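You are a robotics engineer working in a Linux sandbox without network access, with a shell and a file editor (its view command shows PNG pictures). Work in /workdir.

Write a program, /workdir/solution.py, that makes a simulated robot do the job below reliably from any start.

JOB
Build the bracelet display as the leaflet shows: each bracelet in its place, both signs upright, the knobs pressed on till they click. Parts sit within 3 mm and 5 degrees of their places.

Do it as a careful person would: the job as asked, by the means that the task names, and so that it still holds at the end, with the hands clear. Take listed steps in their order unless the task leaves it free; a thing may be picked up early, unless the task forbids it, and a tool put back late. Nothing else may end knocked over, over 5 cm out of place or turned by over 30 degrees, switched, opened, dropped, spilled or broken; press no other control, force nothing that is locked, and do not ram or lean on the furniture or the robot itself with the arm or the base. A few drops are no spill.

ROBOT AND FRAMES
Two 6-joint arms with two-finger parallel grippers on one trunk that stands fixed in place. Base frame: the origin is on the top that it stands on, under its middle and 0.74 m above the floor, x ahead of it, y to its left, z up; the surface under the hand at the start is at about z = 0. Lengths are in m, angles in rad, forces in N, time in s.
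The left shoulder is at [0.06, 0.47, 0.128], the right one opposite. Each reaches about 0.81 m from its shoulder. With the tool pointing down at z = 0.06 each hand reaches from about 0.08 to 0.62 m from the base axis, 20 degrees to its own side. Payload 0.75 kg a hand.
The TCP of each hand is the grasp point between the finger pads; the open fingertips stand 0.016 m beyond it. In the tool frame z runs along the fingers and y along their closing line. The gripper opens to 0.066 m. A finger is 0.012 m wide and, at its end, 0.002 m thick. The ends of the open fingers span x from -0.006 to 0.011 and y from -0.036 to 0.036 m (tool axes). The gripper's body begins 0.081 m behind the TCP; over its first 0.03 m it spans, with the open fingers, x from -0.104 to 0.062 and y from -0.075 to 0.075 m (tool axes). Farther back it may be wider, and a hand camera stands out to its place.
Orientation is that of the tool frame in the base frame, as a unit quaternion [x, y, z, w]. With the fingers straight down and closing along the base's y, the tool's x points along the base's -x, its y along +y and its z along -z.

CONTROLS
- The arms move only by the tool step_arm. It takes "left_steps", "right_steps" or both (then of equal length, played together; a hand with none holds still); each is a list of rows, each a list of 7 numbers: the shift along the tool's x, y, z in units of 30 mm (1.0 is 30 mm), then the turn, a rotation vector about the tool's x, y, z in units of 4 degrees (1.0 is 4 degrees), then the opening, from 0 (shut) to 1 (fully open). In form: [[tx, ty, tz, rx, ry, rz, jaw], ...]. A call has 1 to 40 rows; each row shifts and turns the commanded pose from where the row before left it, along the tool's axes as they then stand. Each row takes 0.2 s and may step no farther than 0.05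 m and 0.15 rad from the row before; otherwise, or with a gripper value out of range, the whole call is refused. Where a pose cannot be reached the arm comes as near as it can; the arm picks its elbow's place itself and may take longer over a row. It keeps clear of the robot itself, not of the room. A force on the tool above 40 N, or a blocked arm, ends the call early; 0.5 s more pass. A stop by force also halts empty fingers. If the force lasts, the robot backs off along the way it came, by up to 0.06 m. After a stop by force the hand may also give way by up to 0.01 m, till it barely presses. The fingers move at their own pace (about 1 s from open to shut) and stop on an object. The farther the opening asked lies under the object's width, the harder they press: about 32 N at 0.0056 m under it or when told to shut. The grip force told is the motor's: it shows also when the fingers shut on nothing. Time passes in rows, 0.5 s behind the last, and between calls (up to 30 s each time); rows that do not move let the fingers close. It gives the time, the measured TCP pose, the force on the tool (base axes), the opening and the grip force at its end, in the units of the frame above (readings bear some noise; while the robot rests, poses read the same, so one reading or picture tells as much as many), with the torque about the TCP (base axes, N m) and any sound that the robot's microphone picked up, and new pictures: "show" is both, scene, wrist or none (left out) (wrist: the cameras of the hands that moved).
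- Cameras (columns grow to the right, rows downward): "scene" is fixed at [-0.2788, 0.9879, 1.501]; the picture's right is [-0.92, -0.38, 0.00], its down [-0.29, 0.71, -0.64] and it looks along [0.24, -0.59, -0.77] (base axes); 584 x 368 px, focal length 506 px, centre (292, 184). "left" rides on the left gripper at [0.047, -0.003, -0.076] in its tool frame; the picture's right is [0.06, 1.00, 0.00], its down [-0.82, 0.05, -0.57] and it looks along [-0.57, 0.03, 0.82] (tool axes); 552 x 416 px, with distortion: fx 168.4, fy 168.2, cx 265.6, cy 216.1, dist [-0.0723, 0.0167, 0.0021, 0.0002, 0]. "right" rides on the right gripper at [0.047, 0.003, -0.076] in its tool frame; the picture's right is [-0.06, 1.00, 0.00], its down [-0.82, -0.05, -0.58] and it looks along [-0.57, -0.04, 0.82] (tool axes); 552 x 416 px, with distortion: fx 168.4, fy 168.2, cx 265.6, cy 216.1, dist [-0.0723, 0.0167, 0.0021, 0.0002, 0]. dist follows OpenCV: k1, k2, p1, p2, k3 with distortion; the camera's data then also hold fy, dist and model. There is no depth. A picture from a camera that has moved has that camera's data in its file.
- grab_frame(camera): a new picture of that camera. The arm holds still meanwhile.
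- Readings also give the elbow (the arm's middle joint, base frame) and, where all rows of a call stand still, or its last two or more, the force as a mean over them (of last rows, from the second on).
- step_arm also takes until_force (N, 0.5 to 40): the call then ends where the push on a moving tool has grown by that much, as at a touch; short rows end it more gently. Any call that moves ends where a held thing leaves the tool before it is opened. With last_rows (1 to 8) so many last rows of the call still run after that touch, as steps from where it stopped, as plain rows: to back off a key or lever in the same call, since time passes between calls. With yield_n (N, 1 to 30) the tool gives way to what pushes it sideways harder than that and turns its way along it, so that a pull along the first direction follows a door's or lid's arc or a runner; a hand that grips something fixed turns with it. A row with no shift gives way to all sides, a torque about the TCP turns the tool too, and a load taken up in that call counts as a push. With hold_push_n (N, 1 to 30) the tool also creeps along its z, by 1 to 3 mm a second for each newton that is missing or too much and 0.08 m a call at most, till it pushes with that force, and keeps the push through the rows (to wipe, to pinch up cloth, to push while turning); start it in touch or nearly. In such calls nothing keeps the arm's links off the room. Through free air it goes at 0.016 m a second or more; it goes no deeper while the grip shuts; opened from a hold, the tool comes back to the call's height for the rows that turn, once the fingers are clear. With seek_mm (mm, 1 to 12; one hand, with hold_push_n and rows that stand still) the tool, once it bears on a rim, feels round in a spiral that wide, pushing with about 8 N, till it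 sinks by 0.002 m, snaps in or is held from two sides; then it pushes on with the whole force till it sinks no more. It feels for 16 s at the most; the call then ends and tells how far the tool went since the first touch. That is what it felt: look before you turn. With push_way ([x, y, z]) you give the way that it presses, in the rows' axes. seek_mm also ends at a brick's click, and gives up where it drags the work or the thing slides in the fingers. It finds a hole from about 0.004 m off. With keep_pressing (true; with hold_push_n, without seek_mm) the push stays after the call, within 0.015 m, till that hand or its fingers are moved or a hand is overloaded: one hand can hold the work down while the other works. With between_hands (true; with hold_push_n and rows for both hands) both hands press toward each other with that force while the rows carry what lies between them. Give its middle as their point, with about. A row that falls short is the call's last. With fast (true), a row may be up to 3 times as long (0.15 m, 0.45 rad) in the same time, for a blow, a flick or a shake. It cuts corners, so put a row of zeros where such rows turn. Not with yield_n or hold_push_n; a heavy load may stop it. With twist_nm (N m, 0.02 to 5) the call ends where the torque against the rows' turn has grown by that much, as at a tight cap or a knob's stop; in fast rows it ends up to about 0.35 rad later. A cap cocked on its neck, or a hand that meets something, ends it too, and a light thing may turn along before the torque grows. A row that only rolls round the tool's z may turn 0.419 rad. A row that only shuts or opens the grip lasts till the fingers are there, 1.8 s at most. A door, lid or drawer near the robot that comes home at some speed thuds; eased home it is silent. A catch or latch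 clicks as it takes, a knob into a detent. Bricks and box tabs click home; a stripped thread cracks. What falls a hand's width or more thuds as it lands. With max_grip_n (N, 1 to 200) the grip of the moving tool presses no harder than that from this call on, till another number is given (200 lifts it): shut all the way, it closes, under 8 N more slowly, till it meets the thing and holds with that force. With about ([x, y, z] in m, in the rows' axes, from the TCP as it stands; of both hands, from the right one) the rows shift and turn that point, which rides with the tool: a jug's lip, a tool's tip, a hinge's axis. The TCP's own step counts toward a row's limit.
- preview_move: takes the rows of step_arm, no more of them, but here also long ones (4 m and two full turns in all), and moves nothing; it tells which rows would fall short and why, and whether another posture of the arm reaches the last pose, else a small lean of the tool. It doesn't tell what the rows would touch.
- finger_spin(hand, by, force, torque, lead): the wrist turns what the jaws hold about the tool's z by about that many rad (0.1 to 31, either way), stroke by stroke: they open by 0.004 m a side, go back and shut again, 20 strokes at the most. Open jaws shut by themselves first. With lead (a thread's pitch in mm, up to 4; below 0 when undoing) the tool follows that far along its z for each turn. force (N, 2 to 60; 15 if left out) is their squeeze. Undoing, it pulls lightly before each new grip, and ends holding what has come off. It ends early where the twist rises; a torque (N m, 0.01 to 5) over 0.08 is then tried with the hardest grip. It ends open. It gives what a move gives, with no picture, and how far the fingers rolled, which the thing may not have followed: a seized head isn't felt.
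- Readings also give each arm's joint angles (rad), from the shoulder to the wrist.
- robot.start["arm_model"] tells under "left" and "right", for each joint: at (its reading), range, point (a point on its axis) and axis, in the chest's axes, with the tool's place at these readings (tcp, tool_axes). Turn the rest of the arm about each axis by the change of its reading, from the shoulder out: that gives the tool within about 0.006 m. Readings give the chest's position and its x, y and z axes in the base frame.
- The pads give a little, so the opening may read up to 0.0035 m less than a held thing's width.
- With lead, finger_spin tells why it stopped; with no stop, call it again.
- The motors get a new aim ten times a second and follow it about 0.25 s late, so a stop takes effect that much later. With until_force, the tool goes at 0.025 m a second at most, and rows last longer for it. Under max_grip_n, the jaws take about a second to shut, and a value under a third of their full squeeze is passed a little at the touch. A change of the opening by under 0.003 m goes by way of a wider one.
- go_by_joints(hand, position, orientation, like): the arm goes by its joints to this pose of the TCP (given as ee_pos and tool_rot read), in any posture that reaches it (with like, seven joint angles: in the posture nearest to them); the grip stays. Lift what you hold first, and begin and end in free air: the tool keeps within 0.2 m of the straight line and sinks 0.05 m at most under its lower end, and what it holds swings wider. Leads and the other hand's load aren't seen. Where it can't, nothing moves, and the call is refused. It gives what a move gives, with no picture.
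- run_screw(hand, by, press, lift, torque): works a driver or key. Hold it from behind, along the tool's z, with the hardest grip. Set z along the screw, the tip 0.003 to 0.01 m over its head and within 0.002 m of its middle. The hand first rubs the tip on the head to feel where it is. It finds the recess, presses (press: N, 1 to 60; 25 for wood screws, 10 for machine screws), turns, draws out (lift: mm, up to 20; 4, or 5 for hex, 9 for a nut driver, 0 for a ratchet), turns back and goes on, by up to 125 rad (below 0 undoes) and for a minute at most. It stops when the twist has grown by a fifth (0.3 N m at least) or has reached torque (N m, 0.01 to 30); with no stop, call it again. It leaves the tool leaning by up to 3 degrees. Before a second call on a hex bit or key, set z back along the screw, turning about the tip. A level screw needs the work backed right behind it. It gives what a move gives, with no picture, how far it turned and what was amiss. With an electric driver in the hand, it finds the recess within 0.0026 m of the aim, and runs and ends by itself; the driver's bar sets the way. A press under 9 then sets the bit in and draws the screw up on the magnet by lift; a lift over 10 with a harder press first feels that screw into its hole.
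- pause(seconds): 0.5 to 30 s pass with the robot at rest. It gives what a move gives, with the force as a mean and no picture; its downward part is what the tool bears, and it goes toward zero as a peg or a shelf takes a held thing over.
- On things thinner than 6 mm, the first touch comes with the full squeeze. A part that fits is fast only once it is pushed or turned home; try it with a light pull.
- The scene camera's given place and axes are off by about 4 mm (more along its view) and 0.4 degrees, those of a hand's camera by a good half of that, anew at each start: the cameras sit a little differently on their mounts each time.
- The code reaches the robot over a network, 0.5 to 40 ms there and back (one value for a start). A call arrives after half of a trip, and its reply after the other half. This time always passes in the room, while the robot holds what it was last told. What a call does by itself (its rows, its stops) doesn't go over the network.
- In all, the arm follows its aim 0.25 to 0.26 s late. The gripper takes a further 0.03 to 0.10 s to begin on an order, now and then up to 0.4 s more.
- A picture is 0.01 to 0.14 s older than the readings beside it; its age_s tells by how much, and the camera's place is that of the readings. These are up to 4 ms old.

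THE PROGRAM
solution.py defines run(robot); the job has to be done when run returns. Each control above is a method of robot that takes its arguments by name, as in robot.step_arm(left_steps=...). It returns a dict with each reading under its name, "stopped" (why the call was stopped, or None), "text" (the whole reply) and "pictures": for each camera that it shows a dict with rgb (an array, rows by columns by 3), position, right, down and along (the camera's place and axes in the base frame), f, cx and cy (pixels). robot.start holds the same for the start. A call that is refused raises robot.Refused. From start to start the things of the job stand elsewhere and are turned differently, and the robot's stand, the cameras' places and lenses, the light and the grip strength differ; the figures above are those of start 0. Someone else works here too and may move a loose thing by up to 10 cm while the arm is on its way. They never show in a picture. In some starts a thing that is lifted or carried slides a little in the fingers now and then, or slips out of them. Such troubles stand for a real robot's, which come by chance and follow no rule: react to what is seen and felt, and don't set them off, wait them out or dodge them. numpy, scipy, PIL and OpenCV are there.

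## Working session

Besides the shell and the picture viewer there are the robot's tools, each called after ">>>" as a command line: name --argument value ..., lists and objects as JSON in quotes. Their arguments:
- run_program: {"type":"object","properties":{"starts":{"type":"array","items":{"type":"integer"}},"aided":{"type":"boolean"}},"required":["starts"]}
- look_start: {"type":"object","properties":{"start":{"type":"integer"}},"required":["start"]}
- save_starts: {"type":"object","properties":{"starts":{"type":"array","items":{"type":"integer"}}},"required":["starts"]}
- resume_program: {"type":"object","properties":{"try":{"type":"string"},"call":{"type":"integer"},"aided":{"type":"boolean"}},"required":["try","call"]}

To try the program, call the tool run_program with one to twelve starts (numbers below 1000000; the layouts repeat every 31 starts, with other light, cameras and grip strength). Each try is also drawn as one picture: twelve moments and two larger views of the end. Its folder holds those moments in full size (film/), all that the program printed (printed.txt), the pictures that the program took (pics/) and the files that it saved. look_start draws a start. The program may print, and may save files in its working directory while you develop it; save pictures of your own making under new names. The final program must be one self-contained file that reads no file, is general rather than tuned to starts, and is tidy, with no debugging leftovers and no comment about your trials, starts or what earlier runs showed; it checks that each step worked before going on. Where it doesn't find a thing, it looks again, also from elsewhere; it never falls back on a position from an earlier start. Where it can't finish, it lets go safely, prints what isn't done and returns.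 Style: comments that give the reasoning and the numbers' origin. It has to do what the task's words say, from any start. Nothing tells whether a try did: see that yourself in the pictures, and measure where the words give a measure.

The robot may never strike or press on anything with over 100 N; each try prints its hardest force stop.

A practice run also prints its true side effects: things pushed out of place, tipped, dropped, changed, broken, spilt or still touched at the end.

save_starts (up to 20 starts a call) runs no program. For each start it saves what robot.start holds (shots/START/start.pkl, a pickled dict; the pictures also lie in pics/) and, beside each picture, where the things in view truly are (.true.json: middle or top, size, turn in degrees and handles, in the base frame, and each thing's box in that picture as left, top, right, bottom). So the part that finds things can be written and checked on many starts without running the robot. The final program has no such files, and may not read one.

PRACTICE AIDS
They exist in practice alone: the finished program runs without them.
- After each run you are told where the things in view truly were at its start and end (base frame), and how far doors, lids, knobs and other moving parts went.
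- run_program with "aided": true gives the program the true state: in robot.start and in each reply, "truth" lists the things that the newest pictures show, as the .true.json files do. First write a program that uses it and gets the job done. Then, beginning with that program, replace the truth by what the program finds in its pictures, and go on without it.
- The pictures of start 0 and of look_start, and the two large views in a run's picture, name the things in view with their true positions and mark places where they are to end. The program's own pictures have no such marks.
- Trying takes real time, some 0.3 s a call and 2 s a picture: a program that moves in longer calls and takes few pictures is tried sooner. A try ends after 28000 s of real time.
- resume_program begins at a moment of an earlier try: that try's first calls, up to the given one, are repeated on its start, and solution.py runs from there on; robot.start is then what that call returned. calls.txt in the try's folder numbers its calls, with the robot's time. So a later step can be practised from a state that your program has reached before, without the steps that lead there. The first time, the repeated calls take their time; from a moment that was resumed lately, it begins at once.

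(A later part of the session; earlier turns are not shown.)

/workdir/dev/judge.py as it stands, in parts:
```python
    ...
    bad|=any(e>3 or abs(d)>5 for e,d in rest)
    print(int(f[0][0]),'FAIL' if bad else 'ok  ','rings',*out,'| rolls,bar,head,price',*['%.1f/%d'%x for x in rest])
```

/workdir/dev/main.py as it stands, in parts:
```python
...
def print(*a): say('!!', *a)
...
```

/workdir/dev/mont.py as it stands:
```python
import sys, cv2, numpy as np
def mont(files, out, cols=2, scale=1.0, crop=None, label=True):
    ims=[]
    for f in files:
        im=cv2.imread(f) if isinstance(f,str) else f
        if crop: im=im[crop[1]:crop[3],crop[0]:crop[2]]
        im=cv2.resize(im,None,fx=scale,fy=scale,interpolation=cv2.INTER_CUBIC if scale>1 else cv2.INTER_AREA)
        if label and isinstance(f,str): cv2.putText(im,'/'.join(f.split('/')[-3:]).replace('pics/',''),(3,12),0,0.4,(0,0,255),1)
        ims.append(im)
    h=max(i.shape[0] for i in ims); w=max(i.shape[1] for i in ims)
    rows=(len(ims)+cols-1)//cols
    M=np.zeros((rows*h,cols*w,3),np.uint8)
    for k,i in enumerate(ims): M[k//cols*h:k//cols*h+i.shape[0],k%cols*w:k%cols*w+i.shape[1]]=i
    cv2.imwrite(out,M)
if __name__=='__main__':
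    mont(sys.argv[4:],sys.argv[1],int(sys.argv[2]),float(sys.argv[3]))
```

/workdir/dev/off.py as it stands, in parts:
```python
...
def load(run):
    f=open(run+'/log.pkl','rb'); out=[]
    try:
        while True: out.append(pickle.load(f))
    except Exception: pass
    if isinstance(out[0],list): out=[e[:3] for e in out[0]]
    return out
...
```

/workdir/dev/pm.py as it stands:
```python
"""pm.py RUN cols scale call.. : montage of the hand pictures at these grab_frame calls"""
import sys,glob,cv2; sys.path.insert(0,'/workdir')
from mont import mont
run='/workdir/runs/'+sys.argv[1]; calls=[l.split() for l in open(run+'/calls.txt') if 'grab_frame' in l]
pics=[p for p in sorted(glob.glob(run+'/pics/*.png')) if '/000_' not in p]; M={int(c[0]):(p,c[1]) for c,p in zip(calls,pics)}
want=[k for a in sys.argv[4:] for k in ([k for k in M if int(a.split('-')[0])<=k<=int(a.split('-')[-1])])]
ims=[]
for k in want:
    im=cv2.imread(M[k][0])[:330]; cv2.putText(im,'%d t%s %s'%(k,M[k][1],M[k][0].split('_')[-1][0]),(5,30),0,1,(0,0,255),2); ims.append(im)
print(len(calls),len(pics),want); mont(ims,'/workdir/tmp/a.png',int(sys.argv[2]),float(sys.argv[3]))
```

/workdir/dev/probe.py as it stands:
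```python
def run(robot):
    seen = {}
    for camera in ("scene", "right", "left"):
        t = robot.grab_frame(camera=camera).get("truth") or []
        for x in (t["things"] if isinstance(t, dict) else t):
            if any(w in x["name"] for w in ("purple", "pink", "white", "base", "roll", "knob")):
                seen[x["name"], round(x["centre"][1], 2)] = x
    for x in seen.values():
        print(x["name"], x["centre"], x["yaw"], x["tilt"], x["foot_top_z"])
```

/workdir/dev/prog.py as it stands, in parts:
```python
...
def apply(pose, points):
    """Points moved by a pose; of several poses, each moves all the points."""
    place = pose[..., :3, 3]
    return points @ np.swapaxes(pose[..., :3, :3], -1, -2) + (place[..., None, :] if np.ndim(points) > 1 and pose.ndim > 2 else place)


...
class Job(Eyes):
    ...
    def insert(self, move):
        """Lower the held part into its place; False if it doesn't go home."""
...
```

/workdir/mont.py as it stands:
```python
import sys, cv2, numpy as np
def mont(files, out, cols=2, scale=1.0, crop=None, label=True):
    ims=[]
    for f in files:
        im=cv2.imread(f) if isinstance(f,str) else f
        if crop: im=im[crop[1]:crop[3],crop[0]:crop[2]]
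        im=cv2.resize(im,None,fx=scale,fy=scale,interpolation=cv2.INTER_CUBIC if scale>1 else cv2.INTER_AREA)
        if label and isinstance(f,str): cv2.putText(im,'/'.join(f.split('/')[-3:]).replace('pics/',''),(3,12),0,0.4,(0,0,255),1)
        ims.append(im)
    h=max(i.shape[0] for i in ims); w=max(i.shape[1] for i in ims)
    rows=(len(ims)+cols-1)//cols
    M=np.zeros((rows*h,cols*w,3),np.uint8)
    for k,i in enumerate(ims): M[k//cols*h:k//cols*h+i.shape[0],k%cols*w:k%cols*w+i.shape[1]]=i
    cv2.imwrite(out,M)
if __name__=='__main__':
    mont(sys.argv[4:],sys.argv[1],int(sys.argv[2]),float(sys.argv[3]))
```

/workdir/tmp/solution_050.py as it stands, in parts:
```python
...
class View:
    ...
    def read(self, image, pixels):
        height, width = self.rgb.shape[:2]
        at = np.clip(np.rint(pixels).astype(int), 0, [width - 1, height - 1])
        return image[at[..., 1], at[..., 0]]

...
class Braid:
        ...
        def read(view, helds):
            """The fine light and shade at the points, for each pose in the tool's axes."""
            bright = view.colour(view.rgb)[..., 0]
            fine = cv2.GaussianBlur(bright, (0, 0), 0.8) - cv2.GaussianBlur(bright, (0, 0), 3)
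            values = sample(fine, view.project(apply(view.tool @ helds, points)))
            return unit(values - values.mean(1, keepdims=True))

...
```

View /workdir/tmp/a.png

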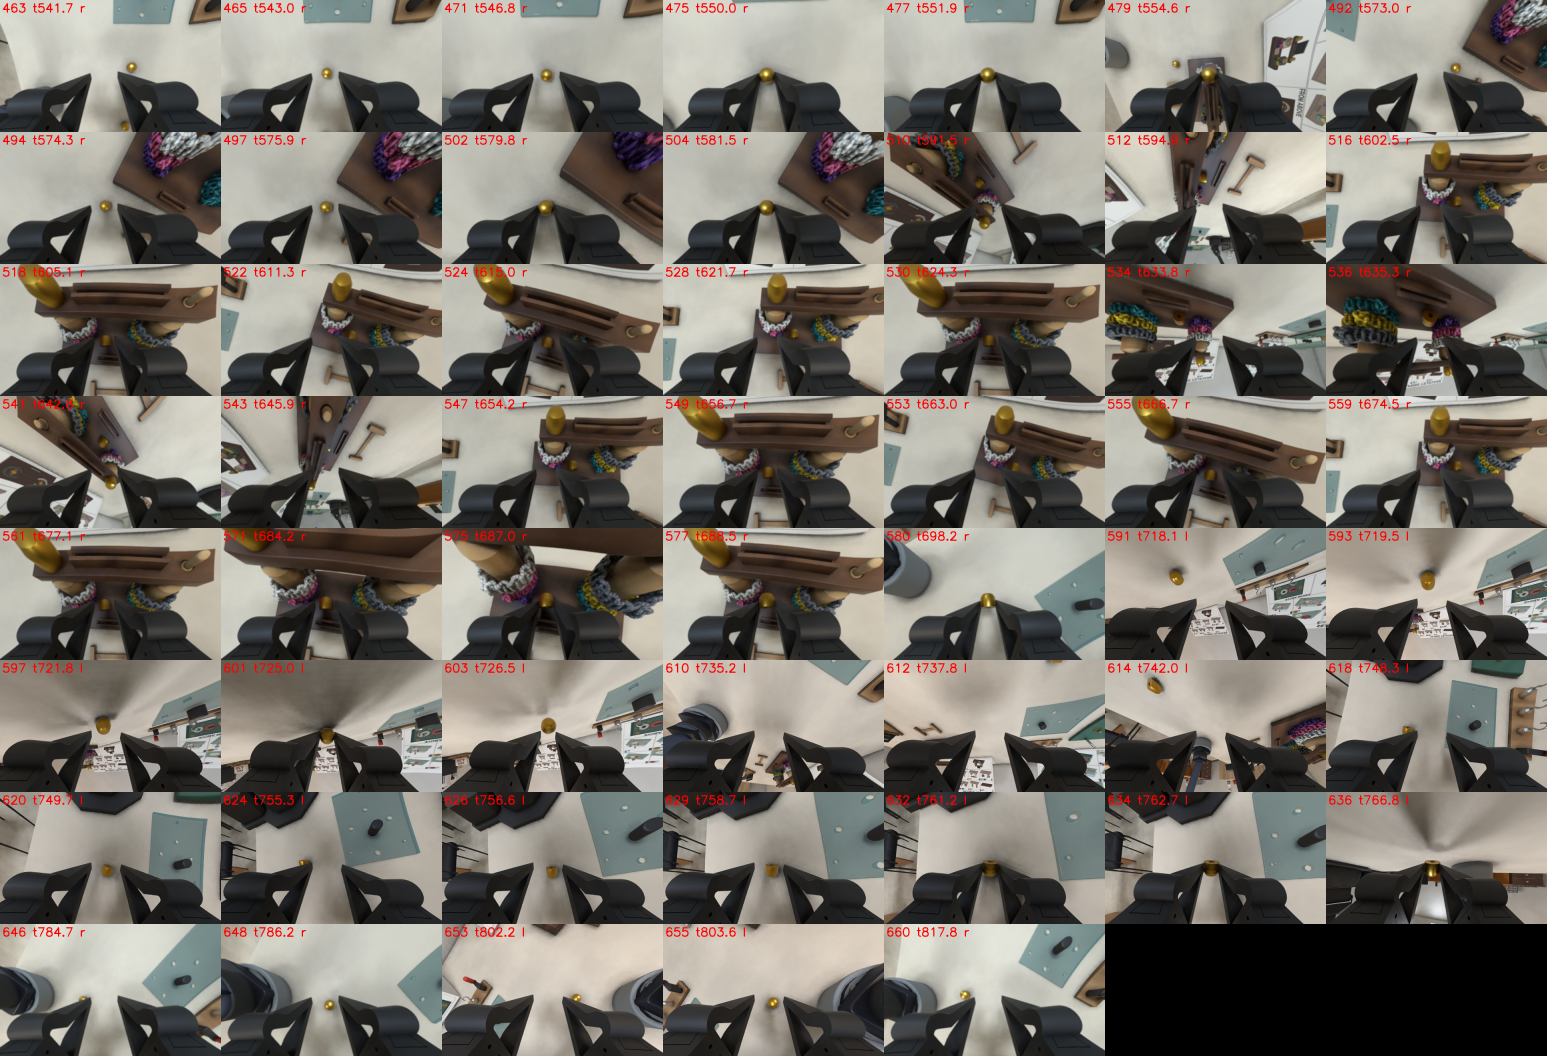

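>>> resume_program --try "050_start276" --call 512 --aided true

```text
start 276: the program ran to its end; ended at 599 s after 3 calls; force stops 0; side effects: none; picture: runs/053_start276/film.png
truly, at the start (base frame, m): display base middle [0.334, -0.179, 0.022], turned -93.0 degrees; display roll middle [0.295, 0.154, 0.049], turned -35.0 degrees; display roll middle [0.277, -0.496, 0.049], turned -148.0 degrees; purple bracelet middle [0.53, -0.486, 0.009], turned 21.0 degrees; teal bracelet middle [0.189, 0.004, 0.009], turned 108.0 degrees; pink bracelet middle [0.473, -0.263, 0.009], turned -81.0 degrees; yellow bracelet middle [0.471, 0.04, 0.009], turned -159.0 degrees; white bracelet middle [0.333, 0.04, 0.009], turned 95.0 degrees; grey bracelet middle [0.387, -0.395, 0.009], turned 13.0 degrees; top bar middle [0.133, -0.198, 0.01], turned 101.0 degrees; header sign middle [0.177, -0.375, 0.035], turned -120.0 degrees; price sign middle [0.125, -0.345, 0.03], turned -120.0 degrees; brass knob middle [0.24, 0.099, 0.011], turned -110.0 degrees; brass knob middle [0.233, -0.067, 0.011], turned 1.0 degrees; bar rest middle [0.21, -0.18, 0.006], turned -90.0 degrees; hand crank middle [0.404, 0.22, 0.031], turned -180.0 degrees
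truly, at the end (base frame, m): display base middle [0.334, -0.179, 0.022], turned -93.0 degrees; display roll middle [0.345, -0.242, 0.071], turned -28.0 degrees; display roll middle [0.351, -0.118, 0.071], turned -151.0 degrees; purple bracelet middle [0.348, -0.119, 0.031], turned -157.0 degrees; teal bracelet middle [0.341, -0.24, 0.031], turned 152.0 degrees; pink bracelet middle [0.349, -0.118, 0.049], turned 177.0 degrees; yellow bracelet middle [0.343, -0.242, 0.049], turned 177.0 degrees; white bracelet middle [0.349, -0.119, 0.067], turned 152.0 degrees; grey bracelet middle [0.343, -0.242, 0.067], turned -159.0 degrees; top bar middle [0.348, -0.179, 0.11], turned 87.0 degrees; header sign middle [0.177, -0.375, 0.035], turned -120.0 degrees; price sign middle [0.125, -0.345, 0.03], turned -120.0 degrees; brass knob middle [0.351, -0.118, 0.121], turned -115.0 degrees; brass knob middle [0.369, -0.39, 0.011], turned 46.0 degrees; bar rest middle [0.21, -0.18, 0.006], turned -90.0 degrees; twister base middle [0.315, 0.54, 0.029], turned -90.0 degrees
display base [0.334, -0.179, 0.022] -93.0 0 [0.0, 0.044]
display roll [0.345, -0.242, 0.071] -28.0 0 [0.022, 0.119]
display roll [0.351, -0.118, 0.071] -151.0 0 [0.022, 0.119]
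purple bracelet [0.348, -0.119, 0.031] -157.0 0 [0.022, 0.04]
pink bracelet [0.349, -0.118, 0.049] 177.0 0 [0.04, 0.058]
white bracelet [0.349, -0.119, 0.067] 152.0 0 [0.058, 0.075]
brass knob [0.351, -0.118, 0.121] -115.0 0 [0.11, 0.131]
brass knob [0.369, -0.39, 0.011] 46.0 90 [-0.002, 0.024]
twister base [0.315, 0.54, 0.029] -90.0 0 [0.0, 0.058]
```

```bash
cd /workdir; python3 - <<'EOF'
import sys,glob,cv2,json,numpy as np; sys.path.insert(0,'/workdir')
from mont import mont
run='/workdir/runs/050_start276'; calls=[l.split() for l in open(run+'/calls.txt') if 'grab_frame' in l]
pics=[p for p in sorted(glob.glob(run+'/pics/*.png')) if '/000_' not in p]; M={int(c[0]):p for c,p in zip(calls,pics)}
ims=[]
for k in (518,530,549,561,571,575,577,534,536):
    im=cv2.resize(cv2.imread(M[k])[0:260,100:440],None,fx=1.5,fy=1.5,interpolation=cv2.INTER_CUBIC); im=np.uint8(255*(im/255)**.7)
    cv2.putText(im,str(k),(5,30),0,1,(0,0,255),2); ims.append(im); print(k,json.load(open(M[k][:-3]+'json'))['position'])
mont(ims,'tmp/a.png',3,1)
print([k for k in M if k>660])
EOF
sed -n 530,582p runs/050_start276/calls.txt | awk '{printf "%s:%s%s ", $1,$2,substr($4,1,2)}'
```

```text
518 [0.303, -0.1635, 0.1671]
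530 [0.3027, -0.1644, 0.1668]
549 [0.3019, -0.1642, 0.1672]
561 [0.3028, -0.1646, 0.1669]
571 [0.3048, -0.1661, 0.1489]
575 [0.3038, -0.164, 0.1325]
577 [0.3021, -0.1643, 0.1671]
534 [0.1987, -0.1478, 0.1178]
536 [0.2418, -0.1934, 0.0972]
[662, 666, 671, 673, 675, 689, 691, 694, 704, 706, 708, 721, 723, 728, 732, 734, 736, 744, 746, 750, 752, 755, 758, 760, 762, 776, 778]
530:624.3gr 531:626.9st 532:627.6go 533:633.8st 534:633.8gr 535:635.3st 536:635.3gr 537:636.4st 538:637.5st 539:638.6st 540:642.8st 541:642.8gr 542:645.9st 543:645.9gr 544:648.9st 545:649.6go 546:654.2st 547:654.2gr 548:656.7st 549:656.7gr 550:659.8st 551:660.5go 552:663.0st 553:663.0gr 554:666.7st 555:666.7gr 556:669.8st 557:670.5go 558:674.5st 559:674.5gr 560:677.1st 561:677.1gr 562:678.5st 563:679.2st 564:679.9st 565:680.6st 566:681.4st 567:682.1st 568:682.8st 569:683.5st 570:684.2st 571:684.2gr 572:685.4st 573:686.1st 574:687.0st 575:687.0gr 576:688.5st 577:688.5gr 578:697.3st 579:698.2st 580:698.2gr 581:698.9st 582:699.8st 
```

View /workdir/tmp/a.png

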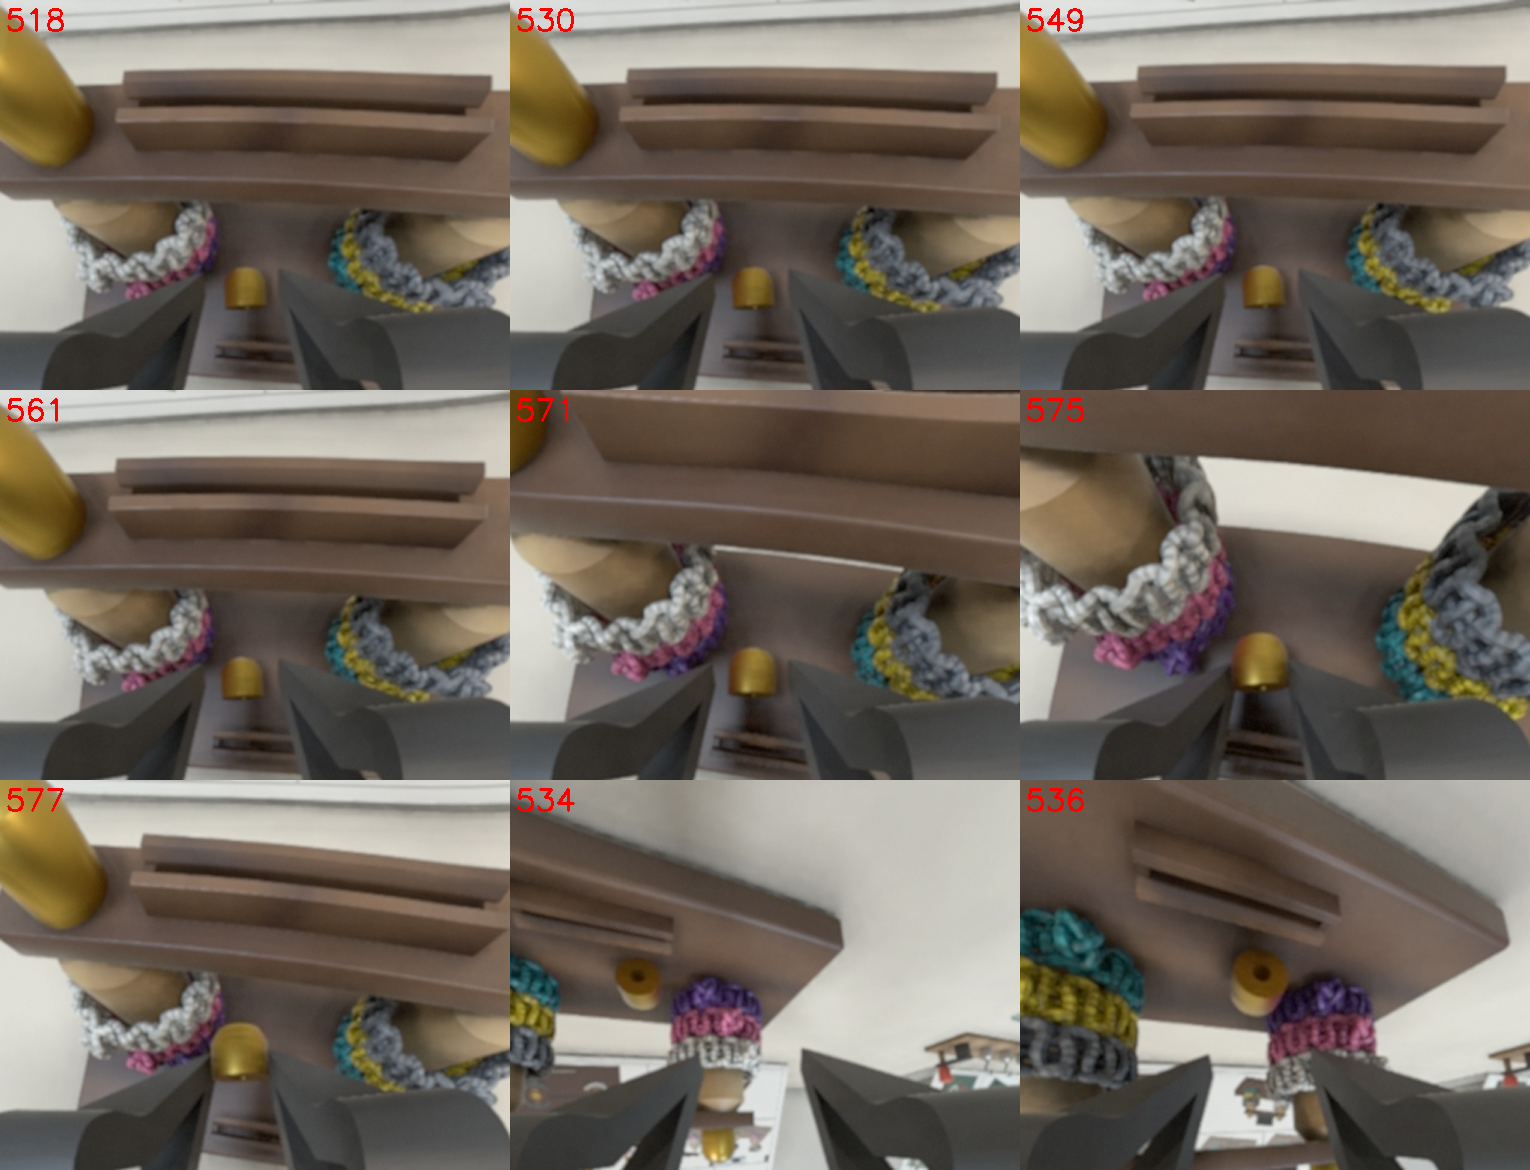

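```bash
cd /workdir; python3 dev/pm.py 050_start281 7 0.4 425-575; sed -n 440,565p runs/050_start281/calls.txt | awk '{printf "%s:%s%s ", $1,$2,substr($4,1,2)}'
```

```text
132 132 [425, 441, 443, 448, 450, 454, 463, 465, 467, 488, 490, 496, 499, 501, 503, 535, 549, 551, 555, 558, 560, 563, 574]
440:529.7st 441:529.7gr 442:530.9st 443:530.9gr 444:535.8st 445:536.9st 446:537.6go 447:540.4st 448:540.4gr 449:541.8st 450:541.8gr 451:542.8st 452:543.5st 453:544.3st 454:544.3gr 455:545.7st 456:546.4st 457:547.2st 458:547.9st 459:548.6st 460:549.4st 461:550.1st 462:551.3st 463:551.3gr 464:553.0st 465:553.1gr 466:557.2st 467:557.3gr 468:558.1st 469:558.9st 470:559.6st 471:560.3st 472:561.3st 473:562.0st 474:562.8st 475:563.5st 476:564.2st 477:565.0st 478:565.7st 479:566.5st 480:567.2st 481:567.9st 482:569.3st 483:570.8st 484:575.9st 485:576.9st 486:577.6go 487:584.0st 488:584.0gr 489:585.2st 490:585.2gr 491:586.2st 492:587.0st 493:587.7st 494:588.4st 495:589.2st 496:589.2gr 497:590.6st 498:591.7st 499:591.8gr 500:593.5st 501:593.5gr 502:598.0st 503:598.0gr 504:598.8st 505:599.6st 506:600.4st 507:601.4st 508:602.1st 509:602.9st 510:603.6st 511:604.9st 512:606.3st 513:607.6st 514:609.0st 515:610.3st 516:611.7st 517:613.0st 518:614.5st 519:615.8st 520:617.1st 521:618.5st 522:619.8st 523:621.2st 524:622.5st 525:623.9st 526:624.6st 527:625.3st 528:626.1st 529:626.8st 530:627.6st 531:628.3st 532:630.5st 533:631.6st 534:635.8st 535:635.8gr 536:636.6st 537:637.3st 538:638.5st 539:639.4st 540:640.9st 541:641.7st 542:642.8st 543:644.0st 544:645.1st 545:646.0st 546:646.7go 547:655.3st 548:656.6st 549:656.7gr 550:658.0st 551:658.0gr 552:659.0st 553:659.8st 554:660.5st 555:660.6gr 556:661.9st 557:663.1st 558:663.1gr 559:665.0st 560:665.1gr 561:673.7st 562:676.4st 563:676.5gr 564:677.3st 565:678.0st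 
```

View /workdir/tmp/a.png

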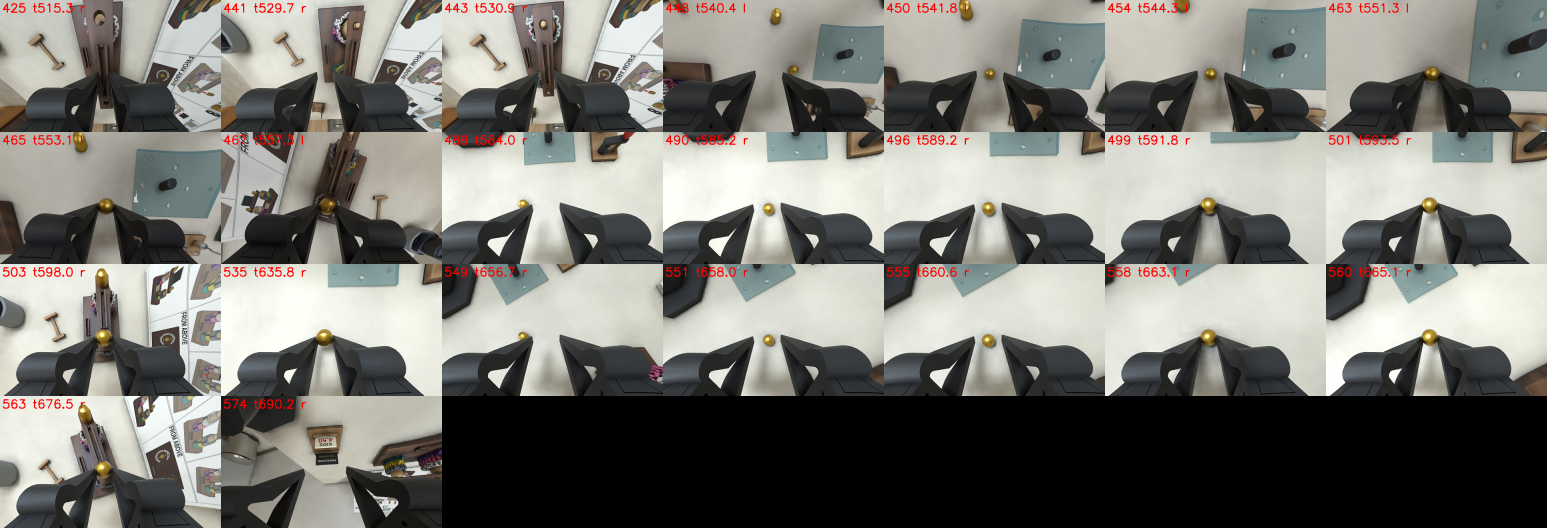

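```bash
cd /workdir && cat > solution.py <<'EOF'
import numpy as np
from scipy.spatial.transform import Rotation
def knobs(robot):
    t = robot.grab_frame(camera="left").get("truth") or []
    t = t["things"] if isinstance(t, dict) else t
    print([(x["name"][-4:], x["centre"], x["tilt"], x["foot_top_z"]) for x in t if x["name"] in ("brass knob", "top bar") and x["centre"][2] > .1])
def run(robot):
    s = robot.start
    print("heard", s.get("heard"), s["left_ee_pos"], s["left_contact_force"], s["left_grip_width"])
    knobs(robot)
    up = Rotation.from_quat(s["left_tool_rot"]).inv().apply([0, 0, 1])
    for _ in range(6):
        r = robot.step_arm(left_steps=[[*(up * 4 / 30), 0, 0, 0, 0]])
        print(r["left_ee_pos"], r["left_contact_force"], r["left_grip_width"], r.get("heard"), r["stopped"])
        knobs(robot)
EOF
```

```text
(no output)
```

>>> resume_program --try "050_start281" --call 480 --aided true

```text
start 281: the program ran to its end; ended at 572 s after 13 calls; force stops 0; side effects: ds knob0 is still touched; picture: runs/054_start281/film.png
truly, at the start (base frame, m): display base middle [0.36, -0.08, 0.022], turned -90.0 degrees; display roll middle [0.366, 0.209, 0.049], turned 172.0 degrees; display roll middle [0.475, -0.104, 0.049], turned 64.0 degrees; purple bracelet middle [0.074, -0.25, 0.009], turned 64.0 degrees; teal bracelet middle [0.17, 0.088, 0.009], turned 51.0 degrees; pink bracelet middle [0.187, -0.211, 0.009], turned -85.0 degrees; yellow bracelet middle [0.499, 0.211, 0.009], turned -175.0 degrees; white bracelet middle [0.422, 0.104, 0.009], turned -105.0 degrees; grey bracelet middle [0.34, -0.269, 0.009], turned 3.0 degrees; top bar middle [0.15, -0.103, 0.019], turned -17.0 degrees; header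 sign middle [0.27, -0.388, 0.035], turned -102.0 degrees; price sign middle [0.212, -0.376, 0.03], turned -102.0 degrees; brass knob middle [0.305, 0.244, 0.011], turned -178.0 degrees; brass knob middle [0.192, 0.194, 0.011], turned 84.0 degrees; bar rest middle [0.184, -0.059, 0.006], turned -69.0 degrees; hand crank middle [0.404, 0.32, 0.031], turned -180.0 degrees
truly, at the end (base frame, m): display base middle [0.359, -0.079, 0.022], turned -89.0 degrees; display roll middle [0.371, -0.015, 0.078], turned -176.0 degrees; display roll middle [0.374, -0.141, 0.071], turned 67.0 degrees; purple bracelet middle [0.369, -0.018, 0.031], turned -154.0 degrees; teal bracelet middle [0.371, -0.14, 0.031], turned 155.0 degrees; pink bracelet middle [0.37, -0.018, 0.049], turned -180.0 degrees; yellow bracelet middle [0.37, -0.141, 0.049], turned -180.0 degrees; white bracelet middle [0.37, -0.017, 0.067], turned 155.0 degrees; grey bracelet middle [0.371, -0.142, 0.067], turned -154.0 degrees; top bar middle [0.372, -0.076, 0.118], turned -89.0 degrees; header sign middle [0.27, -0.388, 0.035], turned -102.0 degrees; price sign middle [0.212, -0.376, 0.03], turned -102.0 degrees; brass knob middle [0.37, -0.013, 0.128], turned -71.0 degrees; brass knob middle [0.192, 0.194, 0.011], turned 84.0 degrees; bar rest middle [0.184, -0.062, 0.006], turned -69.0 degrees; leaflet middle [0.624, -0.073, 0.133], turned -93.0 degrees
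heard snap [0.3719, -0.0043, 0.1233] [4.1, -4.1, 11.2] 0.0213
[(' bar', [0.373, -0.079, 0.11], 0, [0.1, 0.119]), ('knob', [0.373, -0.016, 0.121], 1, [0.11, 0.132])]
[0.3719, -0.0043, 0.1233] [-2.6, 3.6, 3.4] 0.0213 None None
[(' bar', [0.373, -0.079, 0.11], 0, [0.1, 0.119]), ('knob', [0.373, -0.016, 0.121], 1, [0.11, 0.132])]
[0.3712, -0.0027, 0.1236] [-4.6, 5.8, -0.5] 0.0213 None None
[(' bar', [0.372, -0.078, 0.111], 1, [0.1, 0.121]), ('knob', [0.372, -0.015, 0.121], 2, [0.11, 0.132])]
[0.3704, -0.0007, 0.124] [-7.7, 12.9, -4.0] 0.0213 None None
[(' bar', [0.372, -0.076, 0.112], 2, [0.1, 0.125]), ('knob', [0.371, -0.013, 0.122], 3, [0.111, 0.133])]
[0.3701, -0.0002, 0.1243] [-8.9, 12.9, -6.3] 0.0213 None None
[(' bar', [0.372, -0.075, 0.113], 3, [0.1, 0.126]), ('knob', [0.371, -0.012, 0.122], 3, [0.111, 0.133])]
[0.3699, -0.0003, 0.1269] [-9.3, 13.7, -5.9] 0.0213 None None
[(' bar', [0.372, -0.075, 0.115], 2, [0.103, 0.128]), ('knob', [0.37, -0.012, 0.124], 3, [0.113, 0.136])]
[0.3699, -0.0006, 0.1302] [-8.7, 13.7, -5.0] 0.0213 None None
[(' bar', [0.372, -0.076, 0.118], 2, [0.106, 0.131]), ('knob', [0.37, -0.013, 0.128], 3, [0.117, 0.139])]
```

```bash
cd /workdir && cp tmp/solution_050.py solution.py
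python3 dev/pm.py 050_start275 8 0.35 560-801
```

```text
163 163 [562, 564, 569, 580, 582, 588, 590, 595, 597, 599, 602, 604, 609, 611, 616, 620, 622, 624, 639, 641, 653, 660, 662, 674, 683, 685, 687, 701, 703, 707, 709, 716, 724, 726, 737, 741, 746, 752, 754, 758, 760, 765, 772, 774, 776, 798, 800]
```

View /workdir/tmp/a.png

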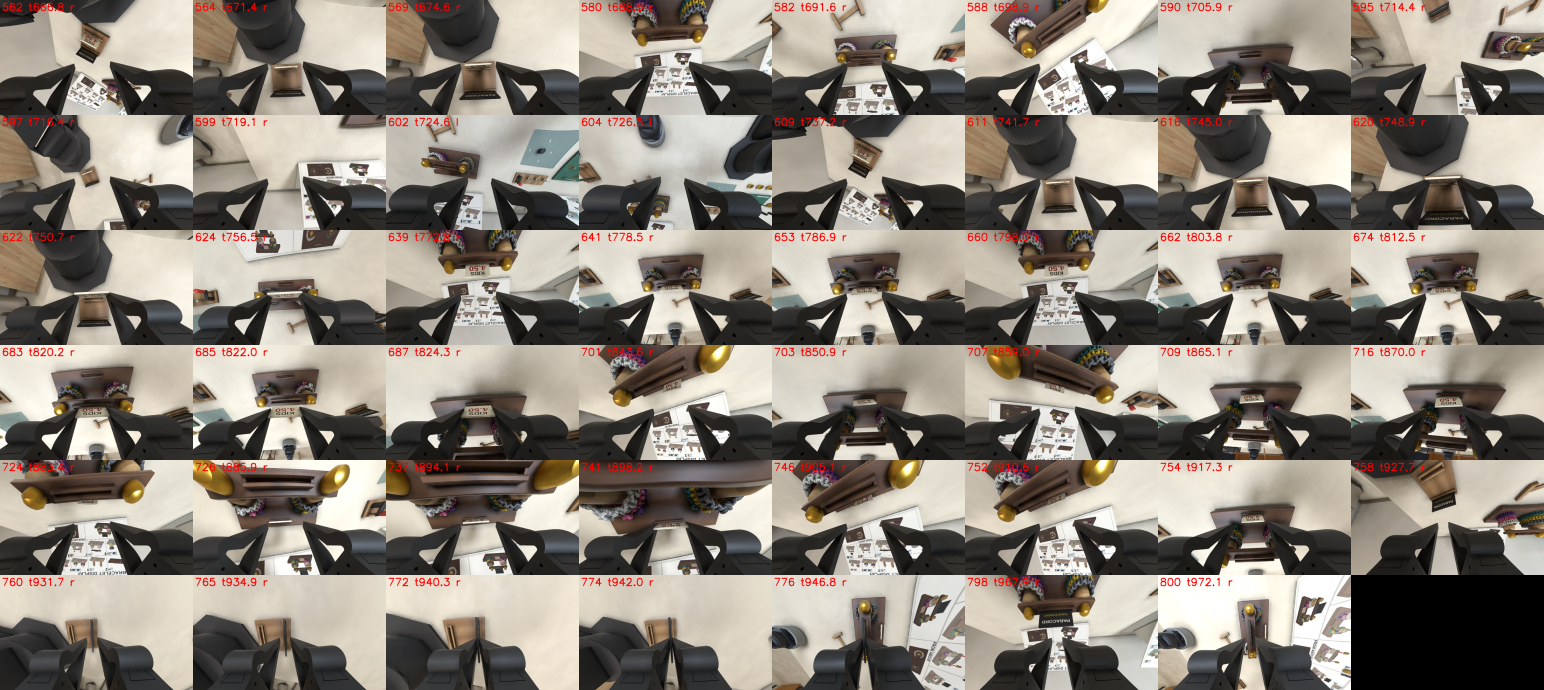

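```bash
cd /workdir && sed -e 's/("purple", "pink", "white", "base", "roll", "knob")/("display base", "sign")/' dev/probe.py > solution.py
```

```text
(no output)
```

>>> resume_program --try "050_start275" --call 754 --aided true

```text
start 275: the program ran to its end; ended at 917 s after 3 calls; force stops 0; side effects: none; picture: runs/055_start275/film.png
truly, at the start (base frame, m): display base middle [0.355, -0.027, 0.022], turned 85.0 degrees; display roll middle [0.265, 0.197, 0.049], turned -77.0 degrees; display roll middle [0.238, -0.188, 0.049], turned 147.0 degrees; purple bracelet middle [0.128, -0.215, 0.009], turned 21.0 degrees; teal bracelet middle [0.169, 0.138, 0.009], turned 115.0 degrees; pink bracelet middle [0.379, -0.334, 0.009], turned -8.0 degrees; yellow bracelet middle [0.571, 0.184, 0.009], turned 1.0 degrees; white bracelet middle [0.401, 0.206, 0.009], turned -178.0 degrees; grey bracelet middle [0.52, -0.345, 0.009], turned 5.0 degrees; top bar middle [0.129, -0.024, 0.01], turned -44.0 degrees; header sign middle [0.221, -0.366, 0.035], turned -72.0 degrees; price sign middle [0.165, -0.385, 0.03], turned -72.0 degrees; brass knob middle [0.494, -0.082, 0.011], turned -77.0 degrees; brass knob middle [0.474, 0.079, 0.011], turned 158.0 degrees; bar rest middle [0.224, -0.069, 0.006], turned -71.0 degrees; hand crank middle [0.404, 0.32, 0.031], turned -180.0 degrees
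truly, at the end (base frame, m): display base middle [0.355, -0.027, 0.022], turned 85.0 degrees; display roll middle [0.346, 0.036, 0.071], turned 148.0 degrees; display roll middle [0.335, -0.088, 0.071], turned -43.0 degrees; purple bracelet middle [0.338, -0.087, 0.031], turned 20.0 degrees; teal bracelet middle [0.349, 0.033, 0.031], turned -30.0 degrees; pink bracelet middle [0.339, -0.088, 0.049], turned -5.0 degrees; yellow bracelet middle [0.349, 0.036, 0.049], turned -5.0 degrees; white bracelet middle [0.337, -0.089, 0.067], turned -30.0 degrees; grey bracelet middle [0.35, 0.036, 0.067], turned 20.0 degrees; top bar middle [0.34, -0.025, 0.11], turned -95.0 degrees; header sign middle [0.22, -0.367, 0.035], turned -71.0 degrees; price sign middle [0.397, -0.032, 0.042], turned 85.0 degrees; brass knob middle [0.335, -0.088, 0.121], turned -58.0 degrees; brass knob middle [0.346, 0.036, 0.121], turned 147.0 degrees; bar rest middle [0.224, -0.069, 0.006], turned -71.0 degrees; leaflet middle [0.629, -0.08, 0.133], turned -90.0 degrees
display base [0.355, -0.027, 0.022] 85.0 0 [0.0, 0.044]
header sign [0.22, -0.367, 0.035] -71.0 0 [0.01, 0.06]
price sign [0.397, -0.032, 0.042] 85.0 7 [0.022, 0.062]
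```

```bash
cd /workdir && cp tmp/solution_050.py solution.py
python3 - <<'EOF'
import json,glob
s=open('/workdir/dev/judge.py').read()
s=s.replace("    print(int(f[0][0])","    m=(near[0]+near[1])/2; u=(near[0]-near[1]); n=np.array([u[1],-u[0]])/np.linalg.norm(u)\n    across=[(f[5][:2]-f[4])@n,(f[6][:2]-m)@n+58.5]      # a sign that leans by 7 degrees is 2 mm off across its slot\n    print(int(f[0][0])").replace("*['%.1f/%d'%x for x in rest])","*['%.1f/%d'%x for x in rest],'| across',*['%.1f%s'%(a,' LEAN?'*(abs(a)>1.2)) for a in across])").replace("(abs(a)>1.2)","int(abs(a)>1.2)")
open('/workdir/dev/judge.py','w').write(s)
out=[]
for n in range(31):
    t=[x for f in glob.glob('/workdir/shots/%d/**/*.true.json'%n,recursive=True) for j in [json.load(open(f))] for x in (j['things'] if isinstance(j,dict) else j)]
    b=[x for x in t if x['name']=='display base']; p=[x for x in t if x['name']=='price sign']
    out.append('%d:%.0f'%(n,b[0]['yaw']) if b else '%d:?'%n)
print(*out)
EOF
for r in runs/0[34]*; do [ -f $r/out.txt ] && grep -q '^price c' $r/out.txt && echo "$r L$(( ${r##*start} % 31 )) $(grep '^price c' $r/out.txt | awk '{printf "%s%s/%s/%s/%s%s ", $3,$4,$5,$6,$7,substr($8,1,1)}') $(grep VERDICT $r/out.txt | grep -o 'pric [^ ]*')"; done | awk '$2=="L3"||$2=="L6"||$2=="L13"||$2=="L27"||NF>5' | cut -c1-260
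```

```text
0:-90 1:-90 2:-90 3:-84 4:-90 5:-92 6:-125 7:-107 8:-112 9:-90 10:1 11:-90 12:-175 13:-90 14:-94 15:-86 16:-90 17:-88 18:-90 19:-86 20:-85 21:-91 22:-89 23:-91 24:-90 25:-92 26:-91 27:85 28:-93 29:-89 30:-99
runs/031_start28 L28 rg1/y180/l-24/$3.1r rg0/y90/l-12/$0.1  pric 0.8/0/1/0
runs/034_start125 L1 rg1/y180/l-12/$2.9r rg0/y90/l-12/$0.2 rg0/y90/l-12/$0.1  pric 1.1/0/0/0
runs/037_start0 L0 rg1/y180/l-24/$3.2r rg0/y90/l-12/$0.2 rg0/y90/l-12/$0.1 rg0/y90/l-12/$0.1  pric 1.1/0/0/0
runs/037_start1 L1 rg1/y180/l-12/$3.0r rg0/y90/l-12/$0.2 rg0/y270/l12/$0.1 rg0/y90/l-12/$0.1 rg0/y270/l12/$0.1  pric 1.3/0/0/0
runs/037_start11 L11 rg0/y90/l-36/$3.5 rg0/y90/l-12/$0.1 rg0/y90/l-12/$0.1 rg0/y90/l-24/$4.5 rg0/y270/l12/$0.1 rg0/y270/l12/$0.1  pric 0.5/0/0/0
runs/037_start13 L13 rg0/y90/l-12/$0.1 rg0/y90/l-12/$0.1 rg0/y90/l-12/$0.1 rg0/y90/l-12/$0.1 rg0/y90/l-12/$0.1 rg0/y90/l-12/$0.1 rg0/y90/l-12/$0.1 rg0/y90/l-12/$0.1  pric 1.1/0/0/0
runs/037_start14 L14 rg0/y90/l-12/$0.1 rg0/y90/l-12/$0.1 rg0/y90/l-12/$0.1 rg0/y90/l-12/$0.1 rg0/y90/l-12/$0.1  pric 0.4/0/0/0
runs/037_start15 L15 rg0/y90/l-12/$1.6 rg0/y90/l-12/$0.1 rg0/y90/l-12/$0.1 rg0/y90/l-12/$0.1 rg0/y90/l-12/$0.1  pric 1.0/0/0/0
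runs/037_start3 L3 rg0/y90/l-36/$3.0 rg0/y90/l-12/$0.1 rg0/y90/l-12/$0.1 rg0/y90/l-12/$0.1 rg0/y90/l-12/$0.1  pric 0.5/0/0/0
runs/037_start5 L5 rg0/y270/l24/$2.0 rg0/y90/l-12/$0.1 rg0/y90/l-12/$0.1 rg0/y270/l12/$0.1  pric 0.7/0/0/0
runs/037_start8 L8 rg0/y90/l-12/$0.1 rg0/y90/l-12/$0.1 rg0/y90/l-12/$0.1 rg0/y90/l-12/$0.1 rg0/y90/l-12/$0.2  pric 1.3/0/0/0
runs/037_start9 L9 rg0/y90/l-12/$0.1 rg0/y90/l-12/$0.1 rg0/y90/l-12/$0.1 rg0/y90/l-12/$0.1 rg0/y90/l-12/$0.1  pric 0.6/0/0/0
runs/038_start11 L11 rg0/y90/l-24/$2.2 rg0/y90/l-12/$0.1 rg0/y90/l-12/$0.1 rg0/y90/l-12/$0.1 rg0/y90/l-12/$0.1 rg0/y270/l12/$0.1 rg0/y90/l-12/$0.1 rg0/y270/l12/$0.1  pric 0.5/0/0/0
runs/038_start13 L13 rg0/y90/l-12/$0.1 rg0/y90/l-12/$0.1 rg0/y90/l-12/$0.1 rg0/y90/l-12/$0.1 rg0/y90/l-12/$0.1 rg0/y90/l-12/$0.1 rg0/y90/l-12/$0.1 rg0/y90/l-12/$0.1 rg0/y90/l-12/$0.1 rg0/y90/l-12/$0.1  pric 1.1/0/0/0
runs/038_start15 L15 rg0/y90/l-24/$0.7 rg0/y90/l-12/$0.1 rg0/y90/l-12/$0.1 rg0/y90/l-12/$0.1  pric 1.0/0/0/0
runs/038_start22 L22 rg0/y90/l-12/$0.1 rg0/y270/l12/$0.1 rg0/y90/l-12/$0.1 rg0/y90/l-12/$0.1 rg0/y270/l12/$0.1 rg0/y90/l-12/$0.1 rg0/y90/l-12/$0.1 rg0/y90/l-12/$0.1 rg0/y270/l12/$0.1  pric 0.5/0/0/0
runs/038_start27 L27 rg0/y90/l-36/$9.7r rg0/y270/l12/$1.8 rg0/y270/l0/$3.0 rg0/y90/l0/$3.9 rg0/y270/l12/$2.3 rg0/y270/l0/$4.1 rg0/y90/l0/$5.5 rg0/y270/l12/$6.4r rg0/y270/l0/$5.3 rg0/y90/l-36/$9.8r rg0/y0/l-36/$inf rg0/y270/l0/$6.1 rg0/y90/l0/$6.9 rg0/y90/l0/$5
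runs/038_start6 L6 rg1/y0/l36/$19.5r lg0/y90/l-36/$1.3 lg0/y90/l-24/$0.5 lg0/y90/l-24/$0.6 lg0/y90/l-24/$0.5 lg0/y90/l-24/$0.5 lg0/y90/l-24/$0.5 lg0/y90/l-24/$0.5 lg0/y90/l-24/$0.5  pric 0.7/0/-1/0
runs/039_start12 L12 rg0/y270/l12/$0.4 rg0/y90/l12/$0.4 rg0/y270/l12/$0.7 rg0/y270/l12/$0.4 rg0/y90/l12/$0.4 rg0/y270/l12/$0.7 rg0/y270/l12/$0.4 rg0/y90/l12/$0.4 rg0/y270/l12/$0.7 rg0/y270/l12/$0.4 rg0/y90/l12/$0.4 rg0/y270/l12/$0.7 rg0/y270/l12/$0.4 rg0/y90/l
runs/039_start13 L13 rg0/y90/l-12/$0.1  pric 0.5/0/0/0
runs/039_start151 L27 rg0/y90/l-36/$9.3r rg0/y90/l0/$2.4 rg0/y270/l0/$2.6 rg0/y90/l-24/$5.8r rg0/y90/l0/$3.9 rg0/y0/l-36/$inf rg0/y270/l0/$3.9 rg0/y0/l-36/$inf rg0/y270/l0/$5.0 rg0/y90/l-36/$9.1r rg0/y270/l0/$3.9 rg0/y0/l-36/$inf rg0/y270/l0/$5.0 rg0/y90/l-36/
runs/039_start27 L27 rg0/y90/l-36/$9.5r rg0/y270/l12/$1.8 rg0/y90/l0/$3.9  pric 1.7/0/0/0
runs/039_start28 L28 rg1/y180/l-24/$3.1r rg1/y180/l-24/$3.1r rg1/y180/l-24/$3.1r rg1/y180/l-24/$3.1r rg1/y180/l-24/$3.1r rg1/y180/l-24/$3.1r rg1/y180/l-24/$3.1r rg1/y180/l-24/$3.1r rg1/y180/l-24/$3.1r rg1/y180/l-24/$3.1r rg1/y180/l-24/$3.1r rg1/y180/l-24/$3.1r
runs/039_start3 L3 rg0/y90/l-24/$1.1 rg0/y90/l-12/$0.1  pric 1.8/0/0/0
runs/039_start37 L6 rg1/y180/l-36/$11.0r lg0/y90/l-36/$1.3  pric 0.7/0/0/0
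runs/040_start12 L12 rg0/y270/l12/$0.4 rg0/y270/l12/$0.5  pric 1.7/0/0/0
runs/040_start151 L27 rg0/y90/l-36/$9.0r rg0/y90/l0/$2.4  pric 0.9/0/0/0
runs/040_start27 L27 rg0/y90/l-36/$9.9r rg0/y90/l0/$2.5  pric 0.4/0/0/0
runs/040_start28 L28 rg1/y180/l-24/$3.1r rg0/y90/l-12/$0.1  pric 2.2/0/0/0
runs/049_start251 L3 rg0/y90/l-24/$1.2  pric 0.4/0/1/0
```

```bash
cd /workdir && python3 - <<'EOF'
import sys,glob,cv2,json,numpy as np; sys.path.insert(0,'/workdir')
from mont import mont
run='/workdir/runs/050_start275'; calls=[l.split() for l in open(run+'/calls.txt') if 'grab_frame' in l]
pics=[p for p in sorted(glob.glob(run+'/pics/*.png')) if '/000_' not in p]; M={int(c[0]):p for c,p in zip(calls,pics)}
ims=[]
for k in (569,620,622,641,683,687,701,703,716,741,752,754):
    im=cv2.resize(cv2.imread(M[k])[40:280,130:420],None,fx=1.35,fy=1.35,interpolation=cv2.INTER_CUBIC); im=np.uint8(255*(im/255)**.7)
    cv2.putText(im,str(k),(5,30),0,1,(0,0,255),2); ims.append(im); j=json.load(open(M[k][:-3]+'json')); print(k,j['position'],j['along'])
mont(ims,'tmp/a.png',4,1)
EOF
sed -n '569,580p;687,703p;716,724p;741,746p' runs/050_start275/calls.txt | awk '{printf "%s:%s%s ", $1,$2,substr($4,1,2)}'
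```

```text
569 [0.1796, -0.3726, 0.1525] [0.0067, -0.0036, -1.0]
620 [0.1756, -0.3737, 0.1272] [0.0162, -0.003, -0.9999]
622 [0.1757, -0.3748, 0.1731] [0.0159, -0.004, -0.9999]
641 [0.3817, -0.0316, 0.271] [-0.5746, 0.1174, -0.8099]
683 [0.3804, -0.0312, 0.2219] [-0.5704, 0.1252, -0.8118]
687 [0.4368, -0.0347, 0.1568] [-0.5293, 0.1053, -0.8419]
701 [0.3091, 0.0104, 0.1904] [0.8095, -0.3744, -0.4521]
703 [0.4372, -0.0343, 0.1832] [-0.5672, 0.1084, -0.8164]
716 [0.4551, -0.0409, 0.1541] [-0.722, 0.225, -0.6544]
741 [0.3592, -0.0347, 0.1416] [0.505, 0.0737, -0.8599]
752 [0.3119, 0.0133, 0.19] [0.8017, -0.3888, -0.4541]
754 [0.4399, -0.0314, 0.182] [-0.5714, 0.121, -0.8117]
569:674.6gr 570:676.2st 571:676.9st 572:678.3st 573:679.2st 574:680.3st 575:681.5st 576:682.6st 577:683.5st 578:684.3go 579:688.5st 580:688.5gr 687:824.3gr 688:825.2st 689:825.9st 690:826.6st 691:827.3st 692:828.0st 693:829.4st 694:830.7st 695:832.0st 696:833.3st 697:834.2st 698:835.2st 699:836.7st 700:843.5st 701:843.6gr 702:850.9st 703:850.9gr 716:870.0gr 717:871.8st 718:872.5st 719:873.9st 720:875.0st 721:875.8st 722:876.8go 723:883.4st 724:883.4gr 741:898.2gr 742:899.8st 743:900.7st 744:902.2st 745:905.1st 746:905.1gr 
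```

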